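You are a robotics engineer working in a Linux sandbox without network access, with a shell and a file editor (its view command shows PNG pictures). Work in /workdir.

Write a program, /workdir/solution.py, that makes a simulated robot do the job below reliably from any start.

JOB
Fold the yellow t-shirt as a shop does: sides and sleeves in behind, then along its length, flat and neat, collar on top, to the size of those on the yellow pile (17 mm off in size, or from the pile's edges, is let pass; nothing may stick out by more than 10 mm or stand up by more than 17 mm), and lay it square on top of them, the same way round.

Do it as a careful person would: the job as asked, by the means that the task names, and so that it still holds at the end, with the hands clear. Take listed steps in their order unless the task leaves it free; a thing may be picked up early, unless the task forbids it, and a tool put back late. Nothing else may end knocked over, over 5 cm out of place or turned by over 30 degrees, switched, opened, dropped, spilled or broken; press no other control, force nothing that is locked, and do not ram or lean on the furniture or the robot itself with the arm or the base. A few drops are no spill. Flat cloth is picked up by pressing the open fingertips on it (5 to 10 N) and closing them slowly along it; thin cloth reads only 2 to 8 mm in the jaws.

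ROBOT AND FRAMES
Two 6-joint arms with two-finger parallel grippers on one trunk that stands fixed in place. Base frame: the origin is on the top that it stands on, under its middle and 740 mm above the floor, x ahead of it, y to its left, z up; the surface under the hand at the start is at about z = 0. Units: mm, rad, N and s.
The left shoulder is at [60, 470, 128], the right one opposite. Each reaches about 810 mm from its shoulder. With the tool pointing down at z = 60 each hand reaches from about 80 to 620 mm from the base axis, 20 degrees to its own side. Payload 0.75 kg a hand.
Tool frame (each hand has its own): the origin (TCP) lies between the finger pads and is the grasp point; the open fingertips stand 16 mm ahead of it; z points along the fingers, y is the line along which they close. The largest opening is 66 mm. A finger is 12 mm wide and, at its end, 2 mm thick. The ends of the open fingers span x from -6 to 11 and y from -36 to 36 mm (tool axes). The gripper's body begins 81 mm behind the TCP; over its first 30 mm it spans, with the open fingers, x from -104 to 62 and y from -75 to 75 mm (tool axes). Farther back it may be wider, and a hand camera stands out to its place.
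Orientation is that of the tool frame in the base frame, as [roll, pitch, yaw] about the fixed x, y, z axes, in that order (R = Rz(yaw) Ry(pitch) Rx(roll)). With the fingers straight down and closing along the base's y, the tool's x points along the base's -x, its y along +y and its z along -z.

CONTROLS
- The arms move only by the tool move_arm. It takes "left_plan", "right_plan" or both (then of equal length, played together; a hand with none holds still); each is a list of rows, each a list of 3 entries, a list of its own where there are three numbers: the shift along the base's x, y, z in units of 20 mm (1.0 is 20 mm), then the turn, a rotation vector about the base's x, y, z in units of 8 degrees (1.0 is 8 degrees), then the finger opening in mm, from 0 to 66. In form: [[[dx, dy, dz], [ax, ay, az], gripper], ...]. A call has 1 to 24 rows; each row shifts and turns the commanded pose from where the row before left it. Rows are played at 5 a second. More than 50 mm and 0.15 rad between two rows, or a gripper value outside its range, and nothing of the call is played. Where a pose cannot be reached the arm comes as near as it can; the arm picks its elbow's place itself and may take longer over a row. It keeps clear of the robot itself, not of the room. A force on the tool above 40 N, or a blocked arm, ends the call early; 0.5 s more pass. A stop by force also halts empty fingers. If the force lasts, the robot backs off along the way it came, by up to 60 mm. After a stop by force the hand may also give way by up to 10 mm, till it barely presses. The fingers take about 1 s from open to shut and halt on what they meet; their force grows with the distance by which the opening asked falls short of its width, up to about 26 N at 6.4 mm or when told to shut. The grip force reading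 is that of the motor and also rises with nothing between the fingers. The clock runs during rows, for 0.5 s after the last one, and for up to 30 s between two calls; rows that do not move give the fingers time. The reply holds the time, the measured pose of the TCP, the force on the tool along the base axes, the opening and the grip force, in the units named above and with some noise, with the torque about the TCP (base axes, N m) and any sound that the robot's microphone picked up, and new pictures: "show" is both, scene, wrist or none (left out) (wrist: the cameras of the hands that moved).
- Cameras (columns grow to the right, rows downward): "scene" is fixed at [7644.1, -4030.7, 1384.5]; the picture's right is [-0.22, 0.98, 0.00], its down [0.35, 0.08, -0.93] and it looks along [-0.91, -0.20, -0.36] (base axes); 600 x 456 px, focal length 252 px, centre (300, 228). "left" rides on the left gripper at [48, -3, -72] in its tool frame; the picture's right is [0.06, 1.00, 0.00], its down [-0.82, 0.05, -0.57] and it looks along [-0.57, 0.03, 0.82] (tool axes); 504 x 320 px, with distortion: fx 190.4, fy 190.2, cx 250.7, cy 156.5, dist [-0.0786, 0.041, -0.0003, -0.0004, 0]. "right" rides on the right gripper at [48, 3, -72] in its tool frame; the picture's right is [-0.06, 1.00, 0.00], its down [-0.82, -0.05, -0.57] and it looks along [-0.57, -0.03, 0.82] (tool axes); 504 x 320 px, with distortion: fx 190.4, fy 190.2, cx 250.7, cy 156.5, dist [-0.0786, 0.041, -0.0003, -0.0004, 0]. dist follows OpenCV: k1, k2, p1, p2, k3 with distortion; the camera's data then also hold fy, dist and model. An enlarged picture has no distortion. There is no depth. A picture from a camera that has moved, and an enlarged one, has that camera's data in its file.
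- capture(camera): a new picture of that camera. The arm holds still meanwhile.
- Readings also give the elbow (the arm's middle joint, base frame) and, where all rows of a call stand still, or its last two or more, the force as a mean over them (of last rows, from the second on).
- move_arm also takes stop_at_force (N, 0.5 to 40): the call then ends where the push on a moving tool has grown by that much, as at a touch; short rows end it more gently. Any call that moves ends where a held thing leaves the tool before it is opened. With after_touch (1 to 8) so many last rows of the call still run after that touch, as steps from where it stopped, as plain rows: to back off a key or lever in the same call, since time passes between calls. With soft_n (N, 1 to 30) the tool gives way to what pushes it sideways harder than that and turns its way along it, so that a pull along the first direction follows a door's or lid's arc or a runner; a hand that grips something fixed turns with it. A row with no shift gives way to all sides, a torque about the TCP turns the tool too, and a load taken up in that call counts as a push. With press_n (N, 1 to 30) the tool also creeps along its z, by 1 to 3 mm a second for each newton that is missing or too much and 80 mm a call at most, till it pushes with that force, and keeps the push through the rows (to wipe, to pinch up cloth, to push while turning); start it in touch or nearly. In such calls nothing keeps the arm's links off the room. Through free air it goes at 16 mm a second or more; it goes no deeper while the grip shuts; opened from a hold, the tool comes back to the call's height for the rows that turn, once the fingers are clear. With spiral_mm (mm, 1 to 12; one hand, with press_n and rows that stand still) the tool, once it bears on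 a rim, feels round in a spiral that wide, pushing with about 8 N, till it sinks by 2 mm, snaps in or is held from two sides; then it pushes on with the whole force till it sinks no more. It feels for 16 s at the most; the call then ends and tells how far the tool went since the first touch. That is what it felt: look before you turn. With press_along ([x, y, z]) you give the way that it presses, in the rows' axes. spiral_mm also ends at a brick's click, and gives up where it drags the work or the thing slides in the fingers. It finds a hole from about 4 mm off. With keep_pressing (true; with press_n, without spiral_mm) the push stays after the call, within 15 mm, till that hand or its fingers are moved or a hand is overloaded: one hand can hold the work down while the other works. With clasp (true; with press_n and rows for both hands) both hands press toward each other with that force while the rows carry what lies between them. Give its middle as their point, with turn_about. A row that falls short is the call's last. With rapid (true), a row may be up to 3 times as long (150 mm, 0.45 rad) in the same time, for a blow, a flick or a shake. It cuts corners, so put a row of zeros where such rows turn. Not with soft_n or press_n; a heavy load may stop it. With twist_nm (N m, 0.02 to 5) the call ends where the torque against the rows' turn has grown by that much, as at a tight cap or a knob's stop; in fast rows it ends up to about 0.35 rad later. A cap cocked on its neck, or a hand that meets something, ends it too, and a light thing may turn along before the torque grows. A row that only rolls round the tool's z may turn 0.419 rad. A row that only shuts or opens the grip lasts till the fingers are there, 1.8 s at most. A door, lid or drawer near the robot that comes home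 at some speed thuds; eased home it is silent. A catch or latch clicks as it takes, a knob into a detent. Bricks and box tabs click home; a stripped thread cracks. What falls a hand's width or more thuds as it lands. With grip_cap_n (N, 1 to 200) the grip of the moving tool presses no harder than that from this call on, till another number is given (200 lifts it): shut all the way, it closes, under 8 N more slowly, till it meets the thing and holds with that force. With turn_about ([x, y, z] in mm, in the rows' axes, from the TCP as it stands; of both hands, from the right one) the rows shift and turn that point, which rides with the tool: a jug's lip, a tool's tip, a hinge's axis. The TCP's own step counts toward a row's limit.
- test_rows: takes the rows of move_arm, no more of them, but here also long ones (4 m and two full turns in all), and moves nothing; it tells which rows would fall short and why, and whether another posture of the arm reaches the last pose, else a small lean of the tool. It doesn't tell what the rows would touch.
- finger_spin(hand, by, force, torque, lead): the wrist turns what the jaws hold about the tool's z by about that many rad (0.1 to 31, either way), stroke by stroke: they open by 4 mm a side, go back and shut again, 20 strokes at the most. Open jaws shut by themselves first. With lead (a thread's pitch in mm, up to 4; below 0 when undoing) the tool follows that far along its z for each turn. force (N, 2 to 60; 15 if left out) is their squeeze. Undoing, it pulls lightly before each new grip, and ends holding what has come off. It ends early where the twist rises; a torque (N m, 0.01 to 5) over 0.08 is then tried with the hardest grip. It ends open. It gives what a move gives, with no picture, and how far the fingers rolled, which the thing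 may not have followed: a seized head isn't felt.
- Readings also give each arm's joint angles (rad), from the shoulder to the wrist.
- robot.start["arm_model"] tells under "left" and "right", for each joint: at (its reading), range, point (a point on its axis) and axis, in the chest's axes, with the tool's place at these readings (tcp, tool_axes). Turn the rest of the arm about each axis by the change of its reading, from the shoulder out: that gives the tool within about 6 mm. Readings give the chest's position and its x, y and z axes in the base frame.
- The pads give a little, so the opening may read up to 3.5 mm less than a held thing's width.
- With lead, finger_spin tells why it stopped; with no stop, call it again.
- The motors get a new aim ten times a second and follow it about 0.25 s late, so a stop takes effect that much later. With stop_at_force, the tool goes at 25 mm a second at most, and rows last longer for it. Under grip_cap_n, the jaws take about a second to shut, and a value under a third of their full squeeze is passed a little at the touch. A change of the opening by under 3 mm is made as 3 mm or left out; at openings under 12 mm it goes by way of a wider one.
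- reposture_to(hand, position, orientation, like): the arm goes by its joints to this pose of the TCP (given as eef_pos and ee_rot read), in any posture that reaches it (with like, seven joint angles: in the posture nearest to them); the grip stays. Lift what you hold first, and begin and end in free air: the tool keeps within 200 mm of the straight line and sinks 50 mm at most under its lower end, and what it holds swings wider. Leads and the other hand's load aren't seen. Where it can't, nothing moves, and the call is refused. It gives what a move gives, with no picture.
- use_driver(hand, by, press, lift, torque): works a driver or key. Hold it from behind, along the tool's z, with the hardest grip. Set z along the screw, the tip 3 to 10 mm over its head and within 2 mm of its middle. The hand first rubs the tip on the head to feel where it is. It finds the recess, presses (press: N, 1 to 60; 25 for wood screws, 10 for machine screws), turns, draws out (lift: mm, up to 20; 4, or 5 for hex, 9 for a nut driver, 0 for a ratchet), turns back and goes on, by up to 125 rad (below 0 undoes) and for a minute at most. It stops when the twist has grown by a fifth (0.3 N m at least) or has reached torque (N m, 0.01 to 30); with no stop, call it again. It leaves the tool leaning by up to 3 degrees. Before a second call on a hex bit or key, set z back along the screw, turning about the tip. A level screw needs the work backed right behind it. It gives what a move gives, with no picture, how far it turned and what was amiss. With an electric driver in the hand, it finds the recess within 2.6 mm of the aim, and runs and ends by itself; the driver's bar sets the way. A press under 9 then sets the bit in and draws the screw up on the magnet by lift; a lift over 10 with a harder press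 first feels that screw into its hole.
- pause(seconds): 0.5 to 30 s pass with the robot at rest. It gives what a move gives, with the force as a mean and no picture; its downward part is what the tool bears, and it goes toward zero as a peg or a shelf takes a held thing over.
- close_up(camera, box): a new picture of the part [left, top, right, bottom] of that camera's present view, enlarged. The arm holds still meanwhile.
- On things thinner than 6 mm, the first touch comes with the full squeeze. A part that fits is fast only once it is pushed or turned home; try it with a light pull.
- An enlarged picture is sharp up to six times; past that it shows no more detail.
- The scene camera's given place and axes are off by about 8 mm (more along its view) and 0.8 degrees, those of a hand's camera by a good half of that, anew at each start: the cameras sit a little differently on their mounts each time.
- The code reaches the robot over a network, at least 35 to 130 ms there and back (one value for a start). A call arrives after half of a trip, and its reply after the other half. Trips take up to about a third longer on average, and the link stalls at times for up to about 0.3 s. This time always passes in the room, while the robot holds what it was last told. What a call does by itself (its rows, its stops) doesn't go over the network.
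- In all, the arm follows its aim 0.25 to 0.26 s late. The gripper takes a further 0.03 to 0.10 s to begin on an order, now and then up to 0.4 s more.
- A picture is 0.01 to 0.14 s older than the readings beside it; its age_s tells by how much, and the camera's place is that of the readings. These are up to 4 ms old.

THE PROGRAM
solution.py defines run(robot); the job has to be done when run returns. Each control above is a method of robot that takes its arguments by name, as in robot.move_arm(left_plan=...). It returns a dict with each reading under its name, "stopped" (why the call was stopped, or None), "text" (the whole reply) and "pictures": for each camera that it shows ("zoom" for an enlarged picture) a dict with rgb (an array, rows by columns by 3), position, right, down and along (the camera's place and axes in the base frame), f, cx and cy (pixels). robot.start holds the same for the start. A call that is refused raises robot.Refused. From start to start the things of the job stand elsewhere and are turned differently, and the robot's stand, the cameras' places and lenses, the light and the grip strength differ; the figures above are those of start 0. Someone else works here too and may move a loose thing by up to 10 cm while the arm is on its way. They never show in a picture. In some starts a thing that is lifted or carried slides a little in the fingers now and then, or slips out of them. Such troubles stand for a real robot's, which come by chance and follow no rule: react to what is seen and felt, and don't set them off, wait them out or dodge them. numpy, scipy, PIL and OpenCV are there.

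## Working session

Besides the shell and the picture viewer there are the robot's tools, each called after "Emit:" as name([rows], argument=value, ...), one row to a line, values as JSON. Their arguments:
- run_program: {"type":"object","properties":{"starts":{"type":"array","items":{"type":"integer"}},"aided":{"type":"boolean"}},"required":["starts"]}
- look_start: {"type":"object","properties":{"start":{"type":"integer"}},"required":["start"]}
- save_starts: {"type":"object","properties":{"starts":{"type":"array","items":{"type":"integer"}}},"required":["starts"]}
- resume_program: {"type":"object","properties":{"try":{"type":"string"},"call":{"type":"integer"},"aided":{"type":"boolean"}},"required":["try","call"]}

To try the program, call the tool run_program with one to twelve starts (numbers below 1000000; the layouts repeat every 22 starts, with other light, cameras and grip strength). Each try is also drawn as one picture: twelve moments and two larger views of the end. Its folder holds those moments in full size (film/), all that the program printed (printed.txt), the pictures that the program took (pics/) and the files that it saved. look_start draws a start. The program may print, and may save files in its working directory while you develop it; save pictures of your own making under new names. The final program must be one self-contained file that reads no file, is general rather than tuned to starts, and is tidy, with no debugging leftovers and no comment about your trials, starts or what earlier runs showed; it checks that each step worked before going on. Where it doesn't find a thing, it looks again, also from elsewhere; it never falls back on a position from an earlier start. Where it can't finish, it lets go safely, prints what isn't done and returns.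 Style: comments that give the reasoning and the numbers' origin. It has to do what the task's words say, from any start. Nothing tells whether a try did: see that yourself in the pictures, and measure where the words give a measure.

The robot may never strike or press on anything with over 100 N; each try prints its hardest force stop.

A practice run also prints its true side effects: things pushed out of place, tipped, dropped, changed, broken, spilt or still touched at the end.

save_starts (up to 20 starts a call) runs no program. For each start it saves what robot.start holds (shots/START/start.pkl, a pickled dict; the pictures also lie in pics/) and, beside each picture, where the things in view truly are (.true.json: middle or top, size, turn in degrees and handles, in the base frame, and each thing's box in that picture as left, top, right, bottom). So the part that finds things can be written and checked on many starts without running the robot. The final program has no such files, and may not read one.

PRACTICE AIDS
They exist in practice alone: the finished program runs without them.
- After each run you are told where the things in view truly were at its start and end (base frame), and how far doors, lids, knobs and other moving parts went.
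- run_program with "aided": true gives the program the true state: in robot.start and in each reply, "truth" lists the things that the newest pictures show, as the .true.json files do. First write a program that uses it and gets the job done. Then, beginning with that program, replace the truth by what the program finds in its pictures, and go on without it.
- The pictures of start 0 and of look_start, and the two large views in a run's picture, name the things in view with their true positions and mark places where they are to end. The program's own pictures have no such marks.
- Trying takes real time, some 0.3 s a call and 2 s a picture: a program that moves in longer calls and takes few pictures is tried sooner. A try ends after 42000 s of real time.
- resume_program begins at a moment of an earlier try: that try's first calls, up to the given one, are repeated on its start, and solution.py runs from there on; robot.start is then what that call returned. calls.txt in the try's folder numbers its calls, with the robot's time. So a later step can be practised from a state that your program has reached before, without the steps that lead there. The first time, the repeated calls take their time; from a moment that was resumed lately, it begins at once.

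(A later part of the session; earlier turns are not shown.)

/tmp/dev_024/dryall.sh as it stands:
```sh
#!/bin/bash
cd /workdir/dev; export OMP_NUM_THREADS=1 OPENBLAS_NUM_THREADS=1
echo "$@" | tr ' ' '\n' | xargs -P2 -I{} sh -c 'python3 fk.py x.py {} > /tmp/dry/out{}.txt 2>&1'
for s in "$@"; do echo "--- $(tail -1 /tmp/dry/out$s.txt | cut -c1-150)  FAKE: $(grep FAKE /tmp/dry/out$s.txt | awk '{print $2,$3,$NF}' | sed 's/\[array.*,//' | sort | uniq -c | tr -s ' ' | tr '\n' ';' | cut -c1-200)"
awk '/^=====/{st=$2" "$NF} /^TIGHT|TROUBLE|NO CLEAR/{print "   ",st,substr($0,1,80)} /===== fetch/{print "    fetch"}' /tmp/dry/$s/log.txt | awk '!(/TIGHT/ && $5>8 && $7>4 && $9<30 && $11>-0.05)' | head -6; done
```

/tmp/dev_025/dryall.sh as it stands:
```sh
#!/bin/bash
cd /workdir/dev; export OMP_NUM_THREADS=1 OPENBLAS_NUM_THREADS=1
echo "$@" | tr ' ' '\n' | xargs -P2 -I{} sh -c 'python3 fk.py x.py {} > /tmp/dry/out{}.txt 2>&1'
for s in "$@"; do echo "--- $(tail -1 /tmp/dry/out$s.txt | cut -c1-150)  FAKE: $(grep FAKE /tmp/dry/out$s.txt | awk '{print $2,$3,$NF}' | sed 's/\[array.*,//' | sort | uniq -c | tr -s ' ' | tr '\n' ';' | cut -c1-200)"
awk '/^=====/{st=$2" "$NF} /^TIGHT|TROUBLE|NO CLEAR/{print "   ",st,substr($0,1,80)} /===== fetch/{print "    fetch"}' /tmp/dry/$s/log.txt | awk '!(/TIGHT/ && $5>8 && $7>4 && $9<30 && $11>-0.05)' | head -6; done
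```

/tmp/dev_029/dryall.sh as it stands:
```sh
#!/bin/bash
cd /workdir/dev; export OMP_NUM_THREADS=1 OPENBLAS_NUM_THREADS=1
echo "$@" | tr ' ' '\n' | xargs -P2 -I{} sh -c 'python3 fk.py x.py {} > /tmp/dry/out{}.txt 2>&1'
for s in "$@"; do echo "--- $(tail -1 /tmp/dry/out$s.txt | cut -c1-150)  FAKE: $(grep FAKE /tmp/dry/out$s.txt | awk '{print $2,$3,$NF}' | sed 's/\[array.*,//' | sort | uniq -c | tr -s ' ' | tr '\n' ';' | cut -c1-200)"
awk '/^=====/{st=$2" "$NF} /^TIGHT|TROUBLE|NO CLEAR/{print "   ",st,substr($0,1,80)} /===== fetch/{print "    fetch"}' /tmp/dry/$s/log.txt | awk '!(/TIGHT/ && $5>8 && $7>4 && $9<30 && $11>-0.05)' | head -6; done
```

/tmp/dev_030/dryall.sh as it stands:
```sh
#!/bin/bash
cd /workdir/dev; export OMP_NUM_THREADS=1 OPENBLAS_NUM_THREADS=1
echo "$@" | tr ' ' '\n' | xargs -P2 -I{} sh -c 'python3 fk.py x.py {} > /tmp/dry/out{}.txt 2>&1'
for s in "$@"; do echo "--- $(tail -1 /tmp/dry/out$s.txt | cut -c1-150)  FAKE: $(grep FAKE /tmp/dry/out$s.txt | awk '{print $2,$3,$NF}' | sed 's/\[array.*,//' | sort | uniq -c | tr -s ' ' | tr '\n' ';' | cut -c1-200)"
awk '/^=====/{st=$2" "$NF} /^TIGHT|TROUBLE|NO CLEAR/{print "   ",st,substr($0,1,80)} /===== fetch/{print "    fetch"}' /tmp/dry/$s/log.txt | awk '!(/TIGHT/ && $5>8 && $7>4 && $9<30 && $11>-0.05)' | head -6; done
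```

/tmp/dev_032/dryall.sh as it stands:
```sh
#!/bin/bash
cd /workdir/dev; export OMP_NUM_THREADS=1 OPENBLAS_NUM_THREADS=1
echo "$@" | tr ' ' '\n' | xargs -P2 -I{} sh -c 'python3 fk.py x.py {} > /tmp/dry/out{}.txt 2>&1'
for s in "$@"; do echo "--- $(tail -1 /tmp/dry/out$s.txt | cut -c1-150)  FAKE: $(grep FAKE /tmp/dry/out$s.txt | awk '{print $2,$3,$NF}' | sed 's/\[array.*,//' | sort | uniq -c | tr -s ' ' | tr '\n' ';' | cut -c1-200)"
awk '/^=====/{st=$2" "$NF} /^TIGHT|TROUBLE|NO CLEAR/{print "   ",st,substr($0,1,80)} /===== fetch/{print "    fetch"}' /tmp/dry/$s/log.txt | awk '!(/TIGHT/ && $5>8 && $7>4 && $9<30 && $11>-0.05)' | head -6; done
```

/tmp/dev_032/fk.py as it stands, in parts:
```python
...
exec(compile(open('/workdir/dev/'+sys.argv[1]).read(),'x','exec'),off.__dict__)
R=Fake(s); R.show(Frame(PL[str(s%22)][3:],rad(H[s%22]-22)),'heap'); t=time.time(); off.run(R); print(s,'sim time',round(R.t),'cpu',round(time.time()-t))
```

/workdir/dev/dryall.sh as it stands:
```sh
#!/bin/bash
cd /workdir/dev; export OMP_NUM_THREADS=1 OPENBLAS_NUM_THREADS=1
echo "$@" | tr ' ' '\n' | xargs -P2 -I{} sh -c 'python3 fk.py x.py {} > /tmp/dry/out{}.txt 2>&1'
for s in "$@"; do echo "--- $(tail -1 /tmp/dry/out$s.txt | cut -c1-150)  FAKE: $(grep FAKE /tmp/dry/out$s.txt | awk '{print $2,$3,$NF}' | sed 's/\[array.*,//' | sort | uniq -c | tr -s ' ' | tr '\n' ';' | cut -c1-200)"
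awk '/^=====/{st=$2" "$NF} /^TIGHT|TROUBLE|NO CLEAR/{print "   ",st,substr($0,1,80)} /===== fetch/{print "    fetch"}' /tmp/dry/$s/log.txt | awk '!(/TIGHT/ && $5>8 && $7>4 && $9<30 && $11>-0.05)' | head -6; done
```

```bash
cd /workdir/dev && cat p6_spread.py 
```

```text
# ---------------------------------------------------------------------------
# Spreading the shirt: it is hung from two points and drawn onto the table,
# by turns towards the robot and away from it, till it lies flat.
# ---------------------------------------------------------------------------
FLAT_AREA = 140000.     # of the shirt without a wrinkle, in square millimetres
PRINT = 3700            # the cells that the whole print covers in a plan view
WIDEST = 440.           # the span at which both hands still reach all over the work place


def far_ends(shirt, frame):
    """The two points of a heap that lie farthest apart, but away from the print, which marks the shirt's middle."""
    rim = shirt.plan.xy[np.abs(shirt.depth - 21) < shirt.plan.cell / 2][::2]
    ink = shirt.printed()
    shy = np.maximum(0, 85 - np.linalg.norm(rim - np.median(ink, axis=0), axis=1)) if len(ink) > 60 else np.zeros(len(rim))
    spans = np.linalg.norm(rim[:, None] - rim, axis=2)
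    worth = spans * (spans < WIDEST) - shy[:, None] - shy
    pair = rim[list(np.unravel_index(worth.argmax(), worth.shape))]
    # The hand on the pile's side reaches round the pole, so it gets the point that lies farther out.
    outer = np.argmax(frame.local(pair) @ (1, -0.8))
    return {hand: pair[outer if sign < 0 else 1 - outer] for hand, sign in sides_of(frame).items()}


def flaws(shirt, yoke, miss):
    """How badly the shirt's upper part and its hem are spread; 1 is about what the folding can put up with.

    A sleeve may be tucked in a good deal: it comes out when the side is turned.
    """
    room = reaches(shirt, yoke)
    sleeves, hem = room[:, STATIONS < 170].max(1), room[:, -5:-2].mean(1)
    NOTE("flaw", (FLAT_AREA - shirt.area) / 15000, miss / 1.7, sleeves, hem, len(shirt.printed()))  # DEV
    return (max(miss / 1.7, (205 - sleeves.min()) / 55, len(shirt.printed()) / 200),
            max((FLAT_AREA - shirt.area) / 15000, (WIDTH + 5 - hem.sum()) / 15, np.ptp(hem) / 65))


def squaring(frame, points):
    """The turn that brings the line between the two hands' points square across the frame."""
    return wrap(heading(sides_of(frame)["left"] * frame.axes[1]) - heading(points["left"] - points["right"]))


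class Hold:
    """A point for each hand to hang the shirt by, and the frame's end that they are then laid at: far (1) or near (-1).

    The fingers close along `across`, which a heap leaves free.  `taut` tells that the cloth between the points lies flat.
    """

    def __init__(self, arms, frame, points, end, across=None, taut=False):
        self.arms, self.frame, self.points, self.end, self.taut = arms, frame, points, end, taut
        line = points["left"] - points["right"]
        self.heap, self.across = across is None, heading(line) if across is None else across
        self.span, self.turn = np.linalg.norm(line), squaring(frame, points)
        self.spots, self.costs = {}, {}

    def within_reach(self):
        """Seeks spots at which both hands can pinch at once, with room in the wrists for the turn that follows."""
        beside, leans = None, inward_leans(self.points)
        for hand in farther_first(self.points):
            point, goal = self.points[hand], self.frame.world((LENGTH / 2, 150 * sides_of(self.frame)[hand]))
            self.spots[hand], self.costs[hand] = landing(
                self.arms, hand, point, 3 * self.heap, self.across, rad(90 if self.heap else 45), leans[hand], 0, beside,
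                self.turn - wrap(bearing(hand, goal) - bearing(hand, point)))
            beside = posture(hand, self.spots[hand]) if self.costs[hand] < HOPELESS else None
        NOTE("hold", self.end, round(math.degrees(self.turn)), self.points, self.costs)  # DEV
        return max(self.costs.values()) < HOPELESS


def holds(arms, shirt, frame, end, wobble):
    """The ways to take the shirt next, the best first.  `end` tells whose turn it is: the hem's (1) or the yoke's (-1).

    A shirt that shows neither is taken by two corners of whatever outline it has, chosen anew by the `wobble`.
    """
    (yoke, yoke_miss), (hem, hem_miss) = shirt.match(YOKE), shirt.match(HEM, 25)
    yoke_doubt, hem_doubt = yoke_miss / 2.2, hem_miss / 7      # other parts of an outline fit no better than that
    # A shirt that shows half of its print or more is turned over, by laying the held edge at the other end.
    face = -1 if len(shirt.printed()) > PRINT / 2 else 1
    NOTE("doubts", round(yoke_doubt, 2), round(hem_doubt, 2), face, round(math.degrees(wrap(hem.angle + math.pi - frame.angle))))  # DEV

    def edge(angle, side):
        """By the two corners that lie towards an angle; seen that way, the hands stand as in the frame (1) or swapped."""
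        inner = shirt.plan.xy[shirt.depth > 17]
        local = Frame((0, 0), angle).local(inner)
        return Hold(arms, frame, {h: inner[np.argmax(local @ (1, 0.8 * side * sign))] for h, sign in sides_of(frame).items()},
                    side * face, angle)

    if min(yoke_doubt, hem_doubt) > 1:
        if shirt.area < 0.42 * FLAT_AREA:
            points = far_ends(shirt, frame)
            return [Hold(arms, frame, points, -1), Hold(arms, frame, {h: points[other(h)] for h in HANDS}, -1)]
        return [edge(frame.angle + wobble + math.pi * (side < 0), side) for side in (end, -end)]
    down = yoke.angle if yoke_doubt < hem_doubt else hem.angle + math.pi
    by_hem, by_yoke = edge(down, face), edge(down + math.pi, -face)
    by_hem.taut = abs(by_hem.span - (WIDTH - 30)) < 35
    shoulders = {h: yoke.world((60, 125 * face * sign)) for h, sign in sides_of(frame).items()}
    if yoke_doubt < 1 and abs(wrap(yoke.angle - down)) < rad(30) and shirt.inside([*shoulders.values()]).min() > 5:
        by_yoke = Hold(arms, frame, shoulders, -1, yoke.angle, True)
    if abs(by_hem.turn) < rad(50):
        return [by_hem, by_yoke][::end]
    # The hands can turn the shirt by a good quarter.  One that lies the wrong way round is first hung by a side.
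    sides = sorted((edge(down + turn, side) for turn in (-math.pi / 2, math.pi / 2) for side in (-1, 1)), key=lambda hold: abs(hold.turn))
    return [hold for hold in [by_hem, by_yoke][::1 if hem_doubt < 1 else -1] + sides if abs(hold.turn) < rad(125)]


def seize(arms, point, z, across):
    """Pinches the cloth with the hand that reaches it best.  Returns that hand, if it got hold."""
    options = {h: landing(arms, h, point, z, across, rad(90)) for h in HANDS}
    hand = min(HANDS, key=lambda h: options[h][1] + (h != nearer(point)))
    spot, cost = options[hand]
    if cost < HOPELESS:
        stand_back(arms, other(hand))
        stand_off(arms, {hand: spot})
        pinch(arms, {hand: spot}, 30, height=56, force=6)
        if Move(arms, [hand]).to({hand: shifted(spot, z=25)}).play() and holding(arms, [hand]):
            return hand
        set_down(arms)
    return None


def fetch(arms, point, goal):
    """Draws a point of the cloth a hand's length towards a goal.  Returns whether that could be done."""
    way = unit(goal - point) * min(130, np.linalg.norm(goal - point))
    STAGE("fetch")  # DEV
    hand = seize(arms, point, 1, heading(way))
    if hand:
        Move(arms, [hand]).to({hand: aloft(arms, hand, point + way, 14, arms.spot[hand][3])[0]}).play()
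        let_go(arms, [hand], 36)
    return hand is not None


class Line:
    """Both hands, with the cloth held between them."""

    def __init__(self, arms):
        self.arms, self.held = arms, dict(arms.spot)
        line = (self.held["left"] - self.held["right"])[:2]
        self.middle, self.span, self.side = self.held["right"][:2] + line / 2, np.linalg.norm(line), heading(line)

    def spots(self, centre, z, span, turn):
        """The spots that have the line's middle there and the line turned by that much, and their strain."""
        half = span / 2 * towards(self.side + turn)
        return both_aloft(self.arms, {"left": centre + half, "right": centre - half}, z,
                          {h: self.held[h][3] + turn for h in HANDS})

    def stretch(self):
        """Parts the hands step by step till the cloth holds them back.  Returns the span at which it is just taut."""
        arms = self.arms
        across = unit((arms.spot["left"] - arms.spot["right"])[:2])

        def spans():
            return np.array([(arms.spot["left"] - arms.spot["right"])[:2], (arms.tip("left") - arms.tip("right"))[:2]]) @ across

        # The two arms give 2 mm for each newton and the grip slips at about 10 N, hence the short steps.
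        slack = []
        while holding(arms, HANDS) and spans()[0] < WIDEST and all(strain(arms, h, arms.spot[h], 0) < 5 for h in HANDS):
            Move(arms, HANDS).to({h: shifted(arms.spot[h], sign * 6.5 * across) for h, sign in zip(HANDS, (1, -1))}).play()
            slack.append(spans() @ (1, -1))
            if slack[-1] > min(*slack, 1) + 6:
                break
        NOTE("stretch", np.array(slack), spans())  # DEV
        return spans()[1] - 4


def trail(arms, frame):
    """If one hand holds the shirt, lifts it clear, shakes it loose and draws it out along the frame's middle."""
    held = [h for h in HANDS if arms.grip[h] == 0 and holding(arms, [h])]
    if len(held) == 1:
        hand = held[0]
        stand_back(arms, other(hand))
        move, roll = Move(arms, held), arms.spot[hand][3] - bearing(hand, arms.spot[hand])
        aside, hang = 45 * sides_of(frame)[hand], LENGTH + 50
        way = [(arms.spot[hand][:2], max(arms.spot[hand][2], 330), 42)] + [
            (frame.world((u, aside)), z, step) for u, z, step in
            ((200, hang, 42), (260, hang, 60), (170, hang, 60), (260, hang, 60), (380, hang - 50, 42), (90, 45, 42), (50, 14, 30))]
        for point, z, step in way:
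            move.to({hand: aloft(arms, hand, point, z, roll + bearing(hand, point))[0]}, step)
        move.play()
    set_down(arms)


def hang_and_lay(table, frame, hold):
    """Lifts the shirt by a hold till it hangs free, and draws it onto the frame.  Returns whether both hands kept it.

    If the span that makes it taut is not known, that is felt for, and the cloth is shaken out.
    """
    arms = table.arms
    STAGE(f"hang heap={hold.heap} end={hold.end}")  # DEV
    stand_off(arms, hold.spots)
    pinch(arms, hold.spots, 30 if hold.heap else 28, height=56 if hold.heap else 35, force=6)
    line, way = Line(arms), hold.end * frame.axes[0]
    if not (Move(arms, HANDS).to({h: make_spot(s, 45, s[3], s[4:]) for h, s in line.held.items()}).play() and holding(arms, HANDS)):
        set_down(arms)
        return False
    # How long the cloth hangs; a heap is also dragged some way, which rolls out corners that have landed tucked under.
    length, drag = (300, 75) if hold.heap else (400 if hold.end > 0 else 380, 0)
    top, rest = max(length + 35, 370), frame.world((LENGTH - 27 if hold.end > 0 else 45, 0))
    centre, turn = rest - way * (0.65 * length + 25), squaring(frame, line.held)
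    # Only a small heap is sure to have slack between the hands.
    span = hold.span + 5 if hold.taut else line.span + (30 if hold.heap and line.span < 230 else -8)
    move = Move(arms, HANDS).to(line.spots((line.middle + centre) / 2, 0.55 * top, (span + line.span) / 2, 0.7 * turn)[0], 42)
    move.to(line.spots(centre, top, span, turn)[0], 42)
    if not hold.taut:
        move.play(learn=1)
        span, move = line.stretch(), Move(arms, HANDS)
        if not holding(arms, HANDS):
            trail(arms, frame)
            return False
        for shift in (50, -50, 50):
            move.to(line.spots(centre + way * shift, top, span - 10, turn)[0], 105 if top < 400 else 55)

    def trouble(place):
        spots, cost = line.spots(place, 12, span, turn)
        return cost + sum(max(0., 45 - table.pile.beyond(spot)) for spot in spots.values())

    rest = easiest([(np.hypot(*shift) / 15, rest + np.array(shift) @ frame.axes)
                    for shift in itertools.product(-hold.end * np.arange(0, 91, 30), (-50, -25, 0, 25, 50))], trouble)[0]
    NOTE("rest", frame.local(rest), span, round(math.degrees(turn)))  # DEV
    # What is dragged comes down nearer to the middle between the arms, where both reach it well.
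    touch = rest - way * (length + drag) - (0, 0.55 * drag * np.sign(frame.origin[1]))
    for place, z, step in ((touch - 10 * way, top, 42), (touch - 10 * way, top, 42), (touch, length - 15, 42),
                           (rest - 45 * way, 45, 42), (rest, 12, 30)):
        move.to(line.spots(place, z, span, turn)[0], step, rows=2)
    if not move.play():
        if not holding(arms, HANDS) and arms.tip("left")[2] > 150:
            trail(arms, frame)
            return False
        Move(arms, HANDS).to(line.spots(rest, 20, span, turn)[0]).play()
    let_go(arms, HANDS, 38, dict.fromkeys(HANDS, 8 * way))
    return True


def spread(table, shirt):
    """Gets the shirt to lie flat and face down, with its collar towards the robot.  Returns it and its yoke's frame."""
    arms, frame, end = table.arms, table.work_place(), 1
    for attempt in range(22):
        options = holds(arms, shirt, frame, end, rad(45) * (0, 0, 1, -1, 0)[attempt % 5])
        hold = next((hold for hold in options if hold.within_reach()), None)
        if hold is None:
            hand = max(HANDS, key=options[0].costs.get)
            goal = frame.world((LENGTH / 3, 70 * sides_of(frame)[hand]))
            if not (fetch(arms, options[0].points[hand], goal) or fetch(arms, shirt.centre, goal)):
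                raise Trouble("the shirt is out of reach")
            shirt = table.find_shirt(Frame((shirt.centre * 2 + goal) / 3, 0).area((-170, 170), (-170, 170)), 8)
            continue
        laid = hang_and_lay(table, frame, hold)
        FAKE(table, frame, "flat")  # DEV
        if attempt == 0:
            table.find_pile()     # it may have been moved meanwhile
            frame = table.work_place()
        shirt = table.find_shirt(frame.shirt_spots(), 5)
        yoke, miss = shirt.match(YOKE)
        upper, hem = flaws(shirt, yoke, miss)
        if abs(wrap(yoke.angle - frame.angle)) < rad(22) and max(upper, hem) < min(0.95 + 0.05 * attempt, 1.3):
            return shirt, yoke
        if laid:      # it is the end that hangs down that comes right
            end = 1 if hold.end < 0 or (hem < 1 and attempt % 3 == 1) else -1
    raise Trouble("the shirt would not spread out flat")


def unfold(table):
    """Undoes a folding that has gone wrong: one hand lifts the shirt by its collar, off the table or off the pile."""
    arms, frame, pile = table.arms, table.work_place(), table.pile
    for attempt in range(3):
        try:
            shirt = table.find_shirt(frame.shirt_spots(120, False), 10)
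            points = shirt.plan.xy[shirt.depth > 14 + 6 * attempt]
            point, level = points[np.linalg.norm(points - frame.origin, axis=1).argmin()], 0
        except Trouble:
            point, level = pile.world((80 - 50 * attempt, 0)), pile.top
        STAGE("unfold")  # DEV
        if seize(arms, point, level, frame.angle + math.pi / 2):
            trail(arms, frame)
            FAKE(table, frame, "flat")  # DEV
            return table.find_shirt(frame.shirt_spots(), 8)
    raise Trouble("the shirt could not be picked up again")
```

```bash
cd /workdir/dev && cat p7_fold.py p8_stack.py 
```

```text
# ---------------------------------------------------------------------------
# Folding a shirt that lies spread and face down.
# ---------------------------------------------------------------------------
BITE = 19.      # of the cloth's edge, that the fingers take to turn a side in


def middle_line(shape, yoke):
    """The yoke's frame, turned half way towards the middle of the tail so that both flaps get wide enough."""
    tail = (STATIONS > 280) & (STATIONS < 390)
    one, two = reaches(shape, yoke)[:, tail]
    return Frame(yoke.origin, yoke.angle + 0.6 * np.median((one - two) / 2 / STATIONS[tail]))


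def strip_line(shape, frame, stations=STATIONS[2:-3]):
    """The frame that runs midway between the two sides of the narrow shirt."""
    one, two = reaches(shape, frame, stations)
    slope, offset = np.polyfit(stations, (one - two) / 2, 1)
    return Frame(frame.world((0, offset)), frame.angle + slope)


class Turn:
    """One hand's turning in of a side by its outermost cloth.

    A zone is the u near which that is sought, the fold's distance from the middle line, and the shift along u
    that keeps the flap's edge taut.
    """

    def __init__(self, arms, hand, shape, frame, sign, zone):
        self.arms, self.hand, self.frame, self.sign = arms, hand, frame, sign
        level, self.half, self.pull = zone
        self.outward = sign * frame.axes[1]
        points = shape.plan.xy[shape.depth > 9]
        points = points[shape.inside(points + BITE * self.outward) > 0]
        u, v = frame.local(points).T
        point = points[np.argmax(sign * v - 0.012 * (u - level) ** 2)]
        self.grip = Grip(arms, hand, point + BITE * self.outward, -self.outward, BITE)

    def way(self):
        """The pinched point goes to its mirror image in the fold line, less what the fold's bend takes up."""
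        spot = self.grip.spot
        u, out = self.frame.local(spot) * (1, self.sign)
        goal = min(2 * self.half - out + 4, self.half - 14)
        height = 0.38 * (out - goal) + 12
        self.note = (self.hand, self.sign, round(u), round(out), round(goal))  # DEV
        pull = self.pull if self.pull < 100 else np.clip(self.pull - u, 0, 45)
        return [aloft(self.arms, self.hand, self.frame.world((u + share * pull, self.sign * (out + share * (goal - out)))), z, spot[3],
                      (1 - share) * spot[4:] + share * rad(12) * self.outward)[0]
                for share, z in ((0.2, 0.8 * height), (0.65, height), (1, 13))]

    def postures(self):
        return [posture(self.hand, spot) for spot in [self.grip.start()] + self.way()]


def turn_in(arms, shape, frame, needs):
    """Turns in the first of the needed (side, zone), and another with the other hand if the two keep apart.

    Returns those that were held to the end.
    """
    turns = {h: Turn(arms, h, shape, frame, *needs[0]) for h in HANDS}
    first = min(HANDS, key=lambda h: turns[h].grip.cost + 0.002 * np.linalg.norm(turns[h].grip.spot[:3] - SHOULDER[h]))
    if turns[first].grip.cost > HOPELESS:
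        raise Trouble("a side of the shirt is out of reach")
    turns, jobs, second = {first: turns[first]}, {first: needs[0]}, other(first)
    for sign, zone in needs[1:]:
        if sign != needs[0][0] and zone != needs[0][1] and all(n[0] != sign for n in needs[:needs.index((sign, zone))]):
            turn = Turn(arms, second, shape, frame, sign, zone)
            if turn.grip.cost < 6 and all(arm_gap({first: a, second: b}) > 55
                                          for a, b in zip(turns[first].postures(), turn.postures())):
                turns[second], jobs[second] = turn, (sign, zone)
                break
    else:
        stand_back(arms, second)
    held = take(arms, {h: t.grip for h, t in turns.items()}, 7)
    if held:
        ways, move = {h: turns[h].way() for h in held}, Move(arms, held)
        NOTE("  turn", [turns[h].note for h in held])  # DEV
        for k in range(3):
            move.to({h: way[k] for h, way in ways.items()}, step=30)
        move.play()
    done = [jobs[h] for h in held if holding(arms, [h])]
    let_go(arms, turns, 28, {h: -t.outward * 14 * (h in held) for h, t in turns.items()})
    return done


def smooth_in(arms, frame, sign, u, reach, half):
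    """Rolls a flap farther in by stroking it: the fold moves by two thirds of the stroke."""
    outward = sign * frame.axes[1]
    point = frame.world((u, sign * (reach - 18)))
    options = {h: landing(arms, h, point, 4, frame.angle, lean=-rad(10) * outward) for h in HANDS}
    hand = min(HANDS, key=lambda h: options[h][1])
    spot, stroke = options[hand][0], -outward * min(1.4 * (reach - half), 44)
    NOTE("  smooth", hand, sign, u, round(reach), round(np.linalg.norm(stroke)))  # DEV
    stand_back(arms, other(hand))
    stand_off(arms, {hand: spot})
    Move(arms, [hand]).to({hand: shifted(spot, z=35)}, 24).play(learn=1)
    pressed = pressing(hand, shifted(spot, z=-3), 0, beyond=0)
    move = Move(arms, [hand]).to({hand: pressed}, 14).to({hand: shifted(pressed, stroke)}, 11).to()
    move.to({hand: shifted(spot, stroke, 100)}).play()


def fold_sides(table, shirt, yoke):
    """Turns both sides and sleeves in over the back.  Returns the narrow shirt and its frame."""
    arms, frame = table.arms, middle_line(shirt, yoke)
    zones = [(150, 85, -10), (432, 84, ends(shirt, frame, 0, 60)[1] - 12)]
    needs = [(sign, zone) for zone in zones for sign in (-1, 1)]
    for _ in range(12):
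        STAGE("side")  # DEV
        done = turn_in(arms, shirt, frame, needs)
        needs = [need for need in needs if need not in done]
        if not needs: FAKE(table, frame, "strip")  # DEV
        shirt = table.find_shirt(frame.shirt_spots(160 if needs else 120, bool(needs)), 7)
        room = reaches(shirt, frame)
        NOTE("room", frame.origin, round(math.degrees(frame.angle), 1), *room[:, ::3].round().astype(int))  # DEV
        needs = needs or [(sign, (STATIONS[side.argmax()], 88, 0)) for sign, side in zip((1, -1), room) if side.max() > 124]
        if not needs:
            break
    else:
        raise Trouble("the sides would not stay turned in")
    for _ in range(4):
        frame = strip_line(shirt, frame)
        room = reaches(shirt, frame)
        side = room.max(1).argmax()
        NOTE("room", *room[:, ::3].round().astype(int))  # DEV
        if room.max() < 96:
            break
        STAGE("smooth")  # DEV
        near = np.abs(STATIONS - STATIONS[room[side].argmax()]) < 65
        u = np.clip(STATIONS[near & (room[side] > room.max() - 3)].mean(), 62, 392)
        smooth_in(arms, frame, 1 - 2 * side, u, room[side][np.abs(STATIONS - u) < 25].mean(), 85)
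        shirt = table.find_shirt(frame.shirt_spots(110, False), 7)
    return shirt, strip_line(shirt, frame)


class End:
    """The far end of the narrow shirt or of the packet, to be held near its two corners.

    `held` is each grip's (u, v) in the frame in which the cloth lies.
    """

    def __init__(self, arms, shape, frame, bite):
        self.arms, self.frame, self.bite, self.grips = arms, frame, bite, {}
        last = ends(shape, frame, 0, 60)[1]
        room = reaches(shape, frame, np.array([last - bite]))[:, 0]
        self.inset = np.clip(room.mean() - 66, 20, 28)
        places = {h: sign * (room[int(sign < 0)] - self.inset) for h, sign in sides_of(frame).items()}
        self.held = {h: np.array([ends(shape, frame, v)[1] - bite, v]) for h, v in places.items()}

    def take(self, height, least, thick):
        """Pinches both corners and lifts them a little.  Where a hand holds less than the least thickness, both let go.

        Only upright fingers pinch surely, and the grippers are too bulky to stand upright side by side,
        so the first one leans out of the way before the second one comes.
        """
        arms, ahead, beside = self.arms, self.frame.axes[0], None
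        points = {h: self.frame.world(uv) for h, uv in self.held.items()}
        for hand in farther_first(points)[::-1]:
            across = -sides_of(self.frame)[hand] * self.frame.axes[1]
            grip = self.grips[hand] = Grip(arms, hand, points[hand] + self.bite * ahead, -ahead, self.bite, thick,
                                           rad(8), rad(20), beside, self.inset * across)
            NOTE("grip", hand, grip.spot, grip.cost)  # DEV
            if beside is None:
                stand_back(arms, other(hand))
            if not take(arms, {hand: grip}, height, 23 + 2 * height) or arms.width(hand) < least:
                break
            if beside is None:
                spot = aloft(arms, hand, grip.spot[:2] + 6 * across, 11, grip.spot[3], rad(40) * across, depth=HELD)[0]
                Move(arms, [hand]).to({hand: spot}).play()
                beside = posture(hand, spot)
        else:
            Move(arms, HANDS).to(self.spots(points, 35)[0]).play()
            NOTE("lifted", [arms.width(h) for h in HANDS])  # DEV
            if min(map(arms.width, HANDS)) > least:
                return True
            Move(arms, HANDS).to(self.spots(points, 12)[0]).play()
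        let_go(arms, self.grips, self.bite + 8, dict.fromkeys(self.grips, 16 * ahead))
        return False

    def spots(self, points, z, lean=(0., 0.), turn=0., depth=HELD):
        """The spots that have the held cloth over these points, and their strain."""
        spots, cost = both_aloft(self.arms, points, z, {h: g.spot[3] + turn for h, g in self.grips.items()},
                                 {h: inward + lean for h, inward in inward_leans(points).items()}, depth)
        NOTE("   way", round(z), round(cost, 1), {h: forward(h, posture(h, s))[1][:, 2] for h, s in spots.items()})  # DEV
        return spots, cost


def fold_length(table, shirt, frame):
    """Folds the narrow shirt's tail up over its back and sleeves.  Returns the packet and its frame."""
    arms, ahead = table.arms, frame.axes[0]
    for attempt in range(5):
        STAGE("length")  # DEV
        # Each of the four layers reads 0.8 mm.  Their ends may be staggered, and then fewer have to do.
        hem = End(arms, shirt, frame, 30 + 3 * attempt)
        if hem.take(6, max(2.1 - 0.3 * attempt, 1.2), 4.5):
            break
        shirt = table.find_shirt(frame.shirt_spots(110, False), 7)
    else:
        raise Trouble("the hem could not be pinched")
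    collar = frame.local(shirt.outline)[:, 0].min()
    line, middle = collar + PACKET[0] - 1, sum(hem.held.values())[1] / 2

    def way(share, z):
        points = {h: frame.world((u + share * 2 * (line - u), v - share * middle)) for h, (u, v) in hem.held.items()}
        return hem.spots(points, z, share * rad(12) * ahead)[0]

    Move(arms, HANDS).to(way(0.25, 105), 40).to(way(0.52, 160), 40).to(way(0.88, 60), 40).play(learn=1)
    Move(arms, HANDS).to(way(1, 24), 30).play()
    NOTE("held at end", [arms.width(h) for h in HANDS], hem.held, collar)  # DEV
    let_go(arms, HANDS, hem.bite + 10, dict.fromkeys(HANDS, -20 * ahead))
    FAKE(table, frame, "packet")  # DEV
    packet = table.find_shirt(frame.area((collar - 10, line + 10), (-110, 110)), 14)
    return packet, strip_line(packet, frame, collar + np.arange(50., 205, 10))


# ---------------------------------------------------------------------------
# Laying the folded shirt on the pile.
# ---------------------------------------------------------------------------
LEEWAY = 17.    # what the job lets pass, in size and from the pile's edges


def check_packet(packet, frame):
    """The u of the packet's two ends, and its width, if its size will do and nothing sticks out."""
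    collar, fold = np.percentile(frame.local(packet.points)[:, 0], [0.1, 99.5])
    room = reaches(packet, frame, np.arange(collar + 35, fold - 15, 10))
    size = np.array([fold - collar, np.percentile(room, 75, axis=1).sum()]) + (4, 2)     # rounded edges look a little short
    NOTE("packet", frame.origin, round(frame.angle, 2), round(fold - collar), size.round(), (room.max(1) - np.median(room, axis=1)).round(), room.sum(0)[::4].round())  # DEV
    if np.abs(size - PACKET).max() > LEEWAY - 1 or (room.max(1) - np.percentile(room, 75, axis=1)).max() > 10:
        raise Trouble(f"the shirt has folded up untidily or to the wrong size, {size[0]:.0f} by {size[1]:.0f} mm")
    return collar, fold, np.median(room.sum(0))


def stack(table, packet, frame):
    """Lays the packet, which lies chest down, on the pile with its chest up.  Returns its width.

    It is lifted by its fold till it hangs, let down beyond the pile's collar end and drawn back over the pile.
    """
    arms = table.arms
    for attempt in range(4):
        collar, last, width = check_packet(packet, frame)
        table.find_pile()
        KEEP("bare", _KEEP["piles"][-1]); KEEP("bare_T", TRUTH(arms, "folded yellow t-shirt")); NOTE("true pile", _KEEP["bare_T"]); STAGE("stack")  # DEV
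        fold = End(arms, packet, frame, 32)
        if fold.take(13, 5.6 - 0.3 * attempt, 5):      # seven of the eight layers
            break
        packet = table.find_shirt(frame.area((-10, 240), (-110, 110)), 14)
        frame = strip_line(packet, frame, collar + np.arange(50., 205, 10))
    else:
        raise Trouble("the folded shirt could not be picked up")
    pile, top = table.pile, table.pile.top
    pile = Frame(pile.world(V.get("off", (0, 0))[:2]), pile.angle + rad(V.pop("off", (0, 0, 0))[2]))  # DEV
    middle, grip = (collar + last) / 2, sum(fold.held.values())[0] / 2
    NOTE("grips", fold.held, collar, last)  # DEV
    # Where the packet would lie if it were swung over, about the line through the two grips.
    here = Frame(frame.world((2 * grip - middle, 0)), frame.angle)
    between = Frame((here.origin + pile.origin) / 2, here.angle + wrap(pile.angle - here.angle) / 2)

    def spots(place, ahead, z, pitch):
        points = {h: place.world((middle - grip + ahead + v / 35, v + 3)) for h, (_, v) in fold.held.items()}
        # The thick cloth leaves the fingers straight and only then bends, as if they were 19 mm longer.
        depth = place.axes.T @ np.diag([-19, HELD]) @ place.axes
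        return fold.spots(points, z, rad(pitch) * place.axes[0], wrap(place.angle - frame.angle), depth)

    def go(steps, size, **options):
        if not holding(arms, HANDS):
            trail(arms, frame)
            raise Trouble("the folded shirt has slipped from the fingers")
        move = Move(arms, HANDS)
        for step in steps:
            move.to(spots(*step)[0], size)
        move.play(**options)
        arms.view("right"); t = TRUTH(arms); NOTE("hang", t and pile.local(np.array([t["neck"], t["centre"]])).round().tolist(), t and t["neck"][2], [arms.width(h) for h in HANDS], [np.r_[pile.local(arms.tip(h)), arms.tip(h)[2]].round().tolist() for h in HANDS])  # DEV

    hang = grip - collar + 8
    high, low = hang + top + 20, hang + 25
    far = next((a for a in hang + np.arange(22, -30, -8) if spots(pile, a, low, 10)[1] < 6), hang - 30)
    go([(here, -0.25 * hang, 0.68 * hang, -12), (here, -0.3 * hang, high, 0), (between, 0.6 * hang, high, 0),
        (pile, far - 15, high, 10), (pile, far, low, 10)], 36, learn=0.7)
    go([(pile, 0.65 * hang, hang + 3, 15), (pile, 0.48 * hang, (hang + top + 83) / 2, 20), (pile, 0.3 * hang, top + 80, 25),
        (pile, 29, top + 45, 20)], 26, learn=1)
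    go([(pile, 3, top + 24, 15), (pile, 3, top + 16, 15)], 16)
    let_go(arms, HANDS, fold.bite + 10, dict.fromkeys(HANDS, -20 * pile.axes[0]))
    stand_back(arms, *HANDS)
    return width


class Lie:
    """How the packet lies on the pile, in the pile's frame."""

    def __init__(self, table, width):
        pile, views = table.pile, table.overlook()
        patches = cloth_patches(Plan(pile.origin, 190, 1.5), views, pile.top + 10)
        LAID(table, views)  # DEV
        if not patches or patches[0].inside(pile.spots(-35, (2, 2))).min() < 0 or len(patches[0].printed()) < PRINT / 2:
            raise Trouble("the shirt does not lie on the pile with its chest up")
        shape = patches[0]
        self.ink = pile.local(shape.printed()).mean(0)
        # A collar that hangs over the pile's end looks short, but the print's middle is always 120 mm from its tips.
        self.ends = np.array([np.mean([ends(shape, pile, v)[0] for v in range(-54, 55, 18)]),
                              max(np.mean([ends(shape, pile, v, 35)[1] for v in (-45, 45)]), self.ink[0] + 115)])
        self.stations = np.linspace(self.ends[0] + 30, self.ends[1] - 50, 7)
        seen = reaches(shape, pile, self.stations)
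        seen += 0.3 * np.maximum(seen - PACKET[1] / 2 - 3, 0)      # so does a side that hangs over
        # From here the pile's own outline seems to reach out 85 mm; the packet's side may lie farther in than that.
        self.sides = np.where(seen < 90, np.minimum(seen, width + 4 - seen[::-1]), seen)
        self.skew = np.poly1d(np.polyfit(self.stations, (self.sides[0] - self.sides[1]) / 2, 1))
        NOTE("lies", self.ends.round(), *seen[:, ::2].round().astype(int), self.ink.round(), self.skew([-85, 75]).round())  # DEV

    def worst(self):
        """The greatest distance between an edge of the packet and the pile's."""
        return max(np.abs(np.abs(self.ends) + 2 - PACKET[0] / 2).max(), np.abs(self.sides.max(1) - PACKET[1] / 2).max())

    def remedy(self):
        """The edge to pinch, the way in from it and the way to draw it, to undo the greatest error; None if it is small.

        A side that is drawn near one end turns the packet about its other end.
        """
        along = self.ends.mean() + 2
        end, u = max((-85, -62), (75, 52), key=lambda pair: abs(self.skew(pair[0])))
        if along > max(9, abs(self.skew(end))):
            return np.array([max(self.ends[0], self.ends[1] - PACKET[0]), self.skew(-100)]), np.array([1, 0]), np.array([-along, 0])
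        if abs(self.skew(end)) < 9 and along > -12:
            return None
        sign = -np.sign(self.skew(end))
        edge = np.array([u, sign * np.interp(u, self.stations, self.sides[int(sign < 0)])])
        return edge, np.array([0, -sign]), np.array([60 * sign * self.skew[1] - along, -self.skew(u)])


def tug(table, edge, inward, way):
    """Pinches the packet's edge on the pile, lifts it a little and draws it along.  All is given in the pile's frame.

    The pile holds the cloth too fast for it to be pushed, and a pinch of only the upper layers would just shear it.
    """
    arms, pile = table.arms, table.pile
    edge, inward, way = pile.world(edge), inward @ pile.axes, way @ pile.axes
    for bite, least in ((30, 4.8), (39, 3.4)):
        grips = {h: Grip(arms, h, edge, inward, bite, 6, rad(8), rad(30), level=pile.top) for h in HANDS}
        hand = min(HANDS, key=lambda h: grips[h].cost + 2 * (h != nearer(edge)))
        grip = grips[hand]
        STAGE("shift"); NOTE("lies tug", hand, pile.local(edge).round(), (way @ pile.axes.T).round(), round(grip.cost, 1))  # DEV
        if grip.cost > HOPELESS:
            return False
        stand_back(arms, other(hand))
        stand_off(arms, {hand: grip.start()})
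        pinch(arms, {hand: grip.start()}, grip.opening, {hand: grip.stage}, 49, 7)
        spot, full = shifted(grip.spot, arms.tip(hand)[:2] - grip.spot[:2], 12), arms.width(hand) > least
        move = Move(arms, [hand]).to({hand: spot}, 14)
        if full:
            move.to({hand: shifted(spot, z=12)}).to({hand: shifted(spot, way, 12)}, 8).to().to({hand: shifted(spot, way)}, 10)
        move.play()
        let_go(arms, [hand], bite + 10, {hand: -20 * inward})
        if full:
            return True
    return False


def pat(table):
    """Presses the air out of the packet on the pile, from the sleeves, which bulge most, to the fold."""
    arms, pile, hand = table.arms, table.pile, nearer(table.pile.origin)
    STAGE("pat")  # DEV
    first = landing(arms, hand, pile.origin, pile.top + 10, pile.angle + math.pi / 2, rad(20))[0]
    places = [(u, v * (-1) ** k) for k, u in enumerate((52, 10, -36, -82)) for v in (42, -42)]
    spots = [aloft(arms, hand, pile.world(place), first[2], first[3])[0] for place in places]
    stand_back(arms, other(hand))
    stand_off(arms, {hand: spots[0]})
    move = Move(arms, [hand])
    for spot in spots:
        above = {hand: shifted(spot, z=45)}
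        move.to(above, grip=50).to().to({hand: spot}, 16).to({hand: pressing(hand, spot, 2, 50)}).to().to(above, 25)
    move.to({hand: shifted(spots[-1], z=120)}).play()


def square_up(table, width):
    """Draws the packet square with the pile where that is needed, pats it flat and checks the outcome."""
    for _ in range(2):
        for _ in range(3):
            remedy = Lie(table, width).remedy()
            if remedy is None or not tug(table, *remedy):
                break
        pat(table)
        off = Lie(table, width).worst()
        if off < LEEWAY - 3:
            return
    if off > LEEWAY:
        raise Trouble(f"the folded shirt lies {off:.0f} mm from an edge of the pile")


# ---------------------------------------------------------------------------
# The whole job.
# ---------------------------------------------------------------------------
def fold_and_stack(table, rounds=3):
    """Goes through all the steps, and begins again from the start where one has failed."""
    for attempt in range(rounds):
        try:
            shirt, yoke = spread(table, unfold(table) if attempt else table.find_shirt(table.heap, 10))
            shirt, yoke = UPSET(table, shirt, yoke)  # DEV
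            strip, frame = fold_sides(table, shirt, yoke)
            packet, frame = fold_length(table, strip, frame)
            FAIL("packet")  # DEV
            square_up(table, stack(table, packet, frame))
            FAIL("pile")  # DEV
            return
        except (Trouble, table.arms.robot.Refused) as trouble:
            NOTE("TROUBLE", trouble)  # DEV
            if attempt == rounds - 1:
                raise
            print(f"Beginning again: {trouble}.")
            set_down(table.arms)


def run(robot):
    arms = Arms(robot)
    try:
        table = Table(arms, survey(arms))
        PICK(table.pile)  # DEV
        fold_and_stack(table)
        print("The shirt is folded and lies on the pile.")
    except (Trouble, robot.Refused) as trouble:
        print(f"The shirt is not folded and on the pile: {trouble}.")
    except Exception: import traceback; NOTE("CRASH", traceback.format_exc()); print("crash")  # DEV
    finally:
        DUMP()  # DEV
        with contextlib.suppress(Trouble, robot.Refused):
            set_down(arms)
            stand_back(arms, *HANDS)
```

```bash
cd /workdir/dev && cat off.py | head -40 && sed -i 's/^R=Fake(s); /off.calibrate=lambda a,v: dict(left=999,right=999)\nR=Fake(s); /' fk.py && time ./dryall.sh 1 8 3 10
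```

```text
# offline helpers
import sys, os, glob, json
for f in ['p0_dev.py']+sorted(glob.glob('/workdir/dev/p[1-8]_*.py')):
    exec(compile(open(os.path.join('/workdir/dev',f)).read(),f,'exec'))
np.set_printoptions(suppress=True,linewidth=200,precision=2)
class FakeRobot:
    def __init__(s,start): s.start=start
def UNPACK(x):
    if isinstance(x,list): return [UNPACK(y) for y in x]
    if isinstance(x,dict):
        if '__view__' in x:
            v=View.__new__(View); v.fellow=np.r_[0,DRAWN_IN]; v.unhidden=None; v.layers=None; v.gain=np.ones(3,np.float32); v.__dict__.update(x['__view__'])
            if v.rgb.ndim<3: v.rgb=np.ascontiguousarray(cv2.imdecode(v.rgb,1)[...,::-1])
            return v
        return {k:UNPACK(v) for k,v in x.items()}
    return x
def load(run):
    L,K=pickle.load(open(f'/workdir/runs/{run}/log.pkl','rb')); return L,UNPACK(K)
def save(path,img): cv2.imwrite(path,np.ascontiguousarray(np.clip(img,0,255).astype(np.uint8)[...,::-1]))
def tile(ims,cols,labels=None):
    ims=[np.clip(i if i.ndim==3 else np.dstack([i]*3),0,255).astype(np.uint8) for i in ims]
    h=max(i.shape[0] for i in ims);w=max(i.shape[1] for i in ims)
    W=np.zeros((h*((len(ims)+cols-1)//cols),w*cols,3),np.uint8)
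    for k,i in enumerate(ims):
        y,x=(k//cols)*h,(k%cols)*w; W[y:y+i.shape[0],x:x+i.shape[1]]=i
        if labels: cv2.putText(W,str(labels[k]),(x+3,y+14),0,.5,(255,0,255),1,cv2.LINE_AA)
    return W
def grid(img,P,step=50):
    """plan image turned so that x is up and y is left, with a labelled grid"""
    im=np.ascontiguousarray(np.clip(img,0,255).astype(np.uint8)[::-1,::-1]); H,W=im.shape[:2]
    x0,y0=P.origin; x1,y1=P.xy[-1,-1]
    for x in range(int(np.ceil(x0/step))*step,int(x1)+1,step):
        r=int(round((x1-x)/P.cell)); cv2.putText(im,str(x),(1,r-2),0,.35,(200,0,0),1,cv2.LINE_AA)
        for y in range(int(np.ceil(y0/step))*step,int(y1)+1,step):
            c=int(round((y1-y)/P.cell)); cv2.drawMarker(im,(c,r),(255,0,0),cv2.MARKER_CROSS,5)
    for y in range(int(np.ceil(y0/step))*step,int(y1)+1,step):
        cv2.putText(im,str(y),(int((y1-y)/P.cell)+2,H-3),0,.35,(200,0,0),1,cv2.LINE_AA)
    return im
def px(P,xy):
    x1,y1=P.xy[-1,-1]; return (int(round((y1-xy[1])/P.cell)),int(round((x1-xy[0])/P.cell)))
--- 1 sim time 384 cpu 27  FAKE: 
    hang 70 TROUBLE upset reverse
    hang 166 TROUBLE upset done
--- 8 sim time 319 cpu 26  FAKE: 
    hang 69 TROUBLE upset rope
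    hang 69 TROUBLE upset done
--- 3 sim time 427 cpu 30  FAKE: 
    length 194 TROUBLE as a test
--- 10 sim time 520 cpu 32  FAKE: 
    pat 283 TROUBLE as a test
real	1m0.703s
user	1m54.206s
sys	0m2.850s
```

```bash
cd /workdir/dev && time ./dryall.sh 0 2 4 5 6 7 9 11 12 13 14 15 16 18 19 20 21 17; for s in 1 8 3 10 12 19 17; do tail -3 /tmp/dry/out$s.txt; done; grep -h CRASH -A8 /tmp/dry/*/log.txt | head -30
```

```text
--- 0 sim time 266 cpu 17  FAKE: 
--- 2 sim time 268 cpu 17  FAKE: 
--- 4 sim time 258 cpu 16  FAKE: 
--- 5 sim time 259 cpu 17  FAKE: 
--- 6 sim time 260 cpu 18  FAKE: 
--- 7 sim time 260 cpu 17  FAKE: 
--- 9 sim time 264 cpu 17  FAKE: 
--- 11 sim time 265 cpu 17  FAKE:  2 arms [array([ 236;
    stack 222 TIGHT arms -0 pole 29 intrusion 0 joints 0.01
--- 12 sim time 274 cpu 17  FAKE: 
--- 13 sim time 260 cpu 16  FAKE:  2 unreachable left 221;
    stack 208 TIGHT arms 24 pole 179 intrusion 0 joints -0.12
    stack 208 TIGHT arms 35 pole 44 intrusion 0 joints -0.07
--- 14 sim time 266 cpu 17  FAKE: 
--- 15 sim time 263 cpu 17  FAKE: 
--- 16 sim time 259 cpu 18  FAKE: 
--- 18 sim time 258 cpu 17  FAKE: 
--- 19 sim time 271 cpu 16  FAKE: 
    stack 221 TIGHT arms 3 pole 18 intrusion 0 joints 0.01
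--- 20 sim time 260 cpu 17  FAKE: 
--- 21 sim time 260 cpu 17  FAKE: 
    stack 228 TIGHT arms 40 pole 22 intrusion 84 joints 0.16 12/16r[-116. -332.  107.]p103i84 
--- 17 sim time 280 cpu 20  FAKE:  4 pole left 76; 2 pole left 77; 2 pole right 268; 7 pole right 270;
    stack 256 TIGHT arms 33 pole -11 intrusion 0 joints 0.17 14/20r[-159.   82.  277.]p-2i0 15
    stack 256 TIGHT arms 36 pole -35 intrusion 0 joints 0.01 2/27r[-85. 143. 216.]p-4i0 3/27r[
The shirt is folded and lies on the pile.
1 sim time 384 cpu 27
The shirt is folded and lies on the pile.
8 sim time 319 cpu 26
Beginning again: as a test.
The shirt is folded and lies on the pile.
3 sim time 427 cpu 30
Beginning again: as a test.
The shirt is folded and lies on the pile.
10 sim time 520 cpu 32
The shirt is folded and lies on the pile.
12 sim time 274 cpu 17
The shirt is folded and lies on the pile.
19 sim time 271 cpu 16
FAKE pole right [-38.02 139.19 232.88] call 270
The shirt is folded and lies on the pile.
17 sim time 280 cpu 20
real	2m40.642s
user	5m3.587s
sys	0m9.217s
```

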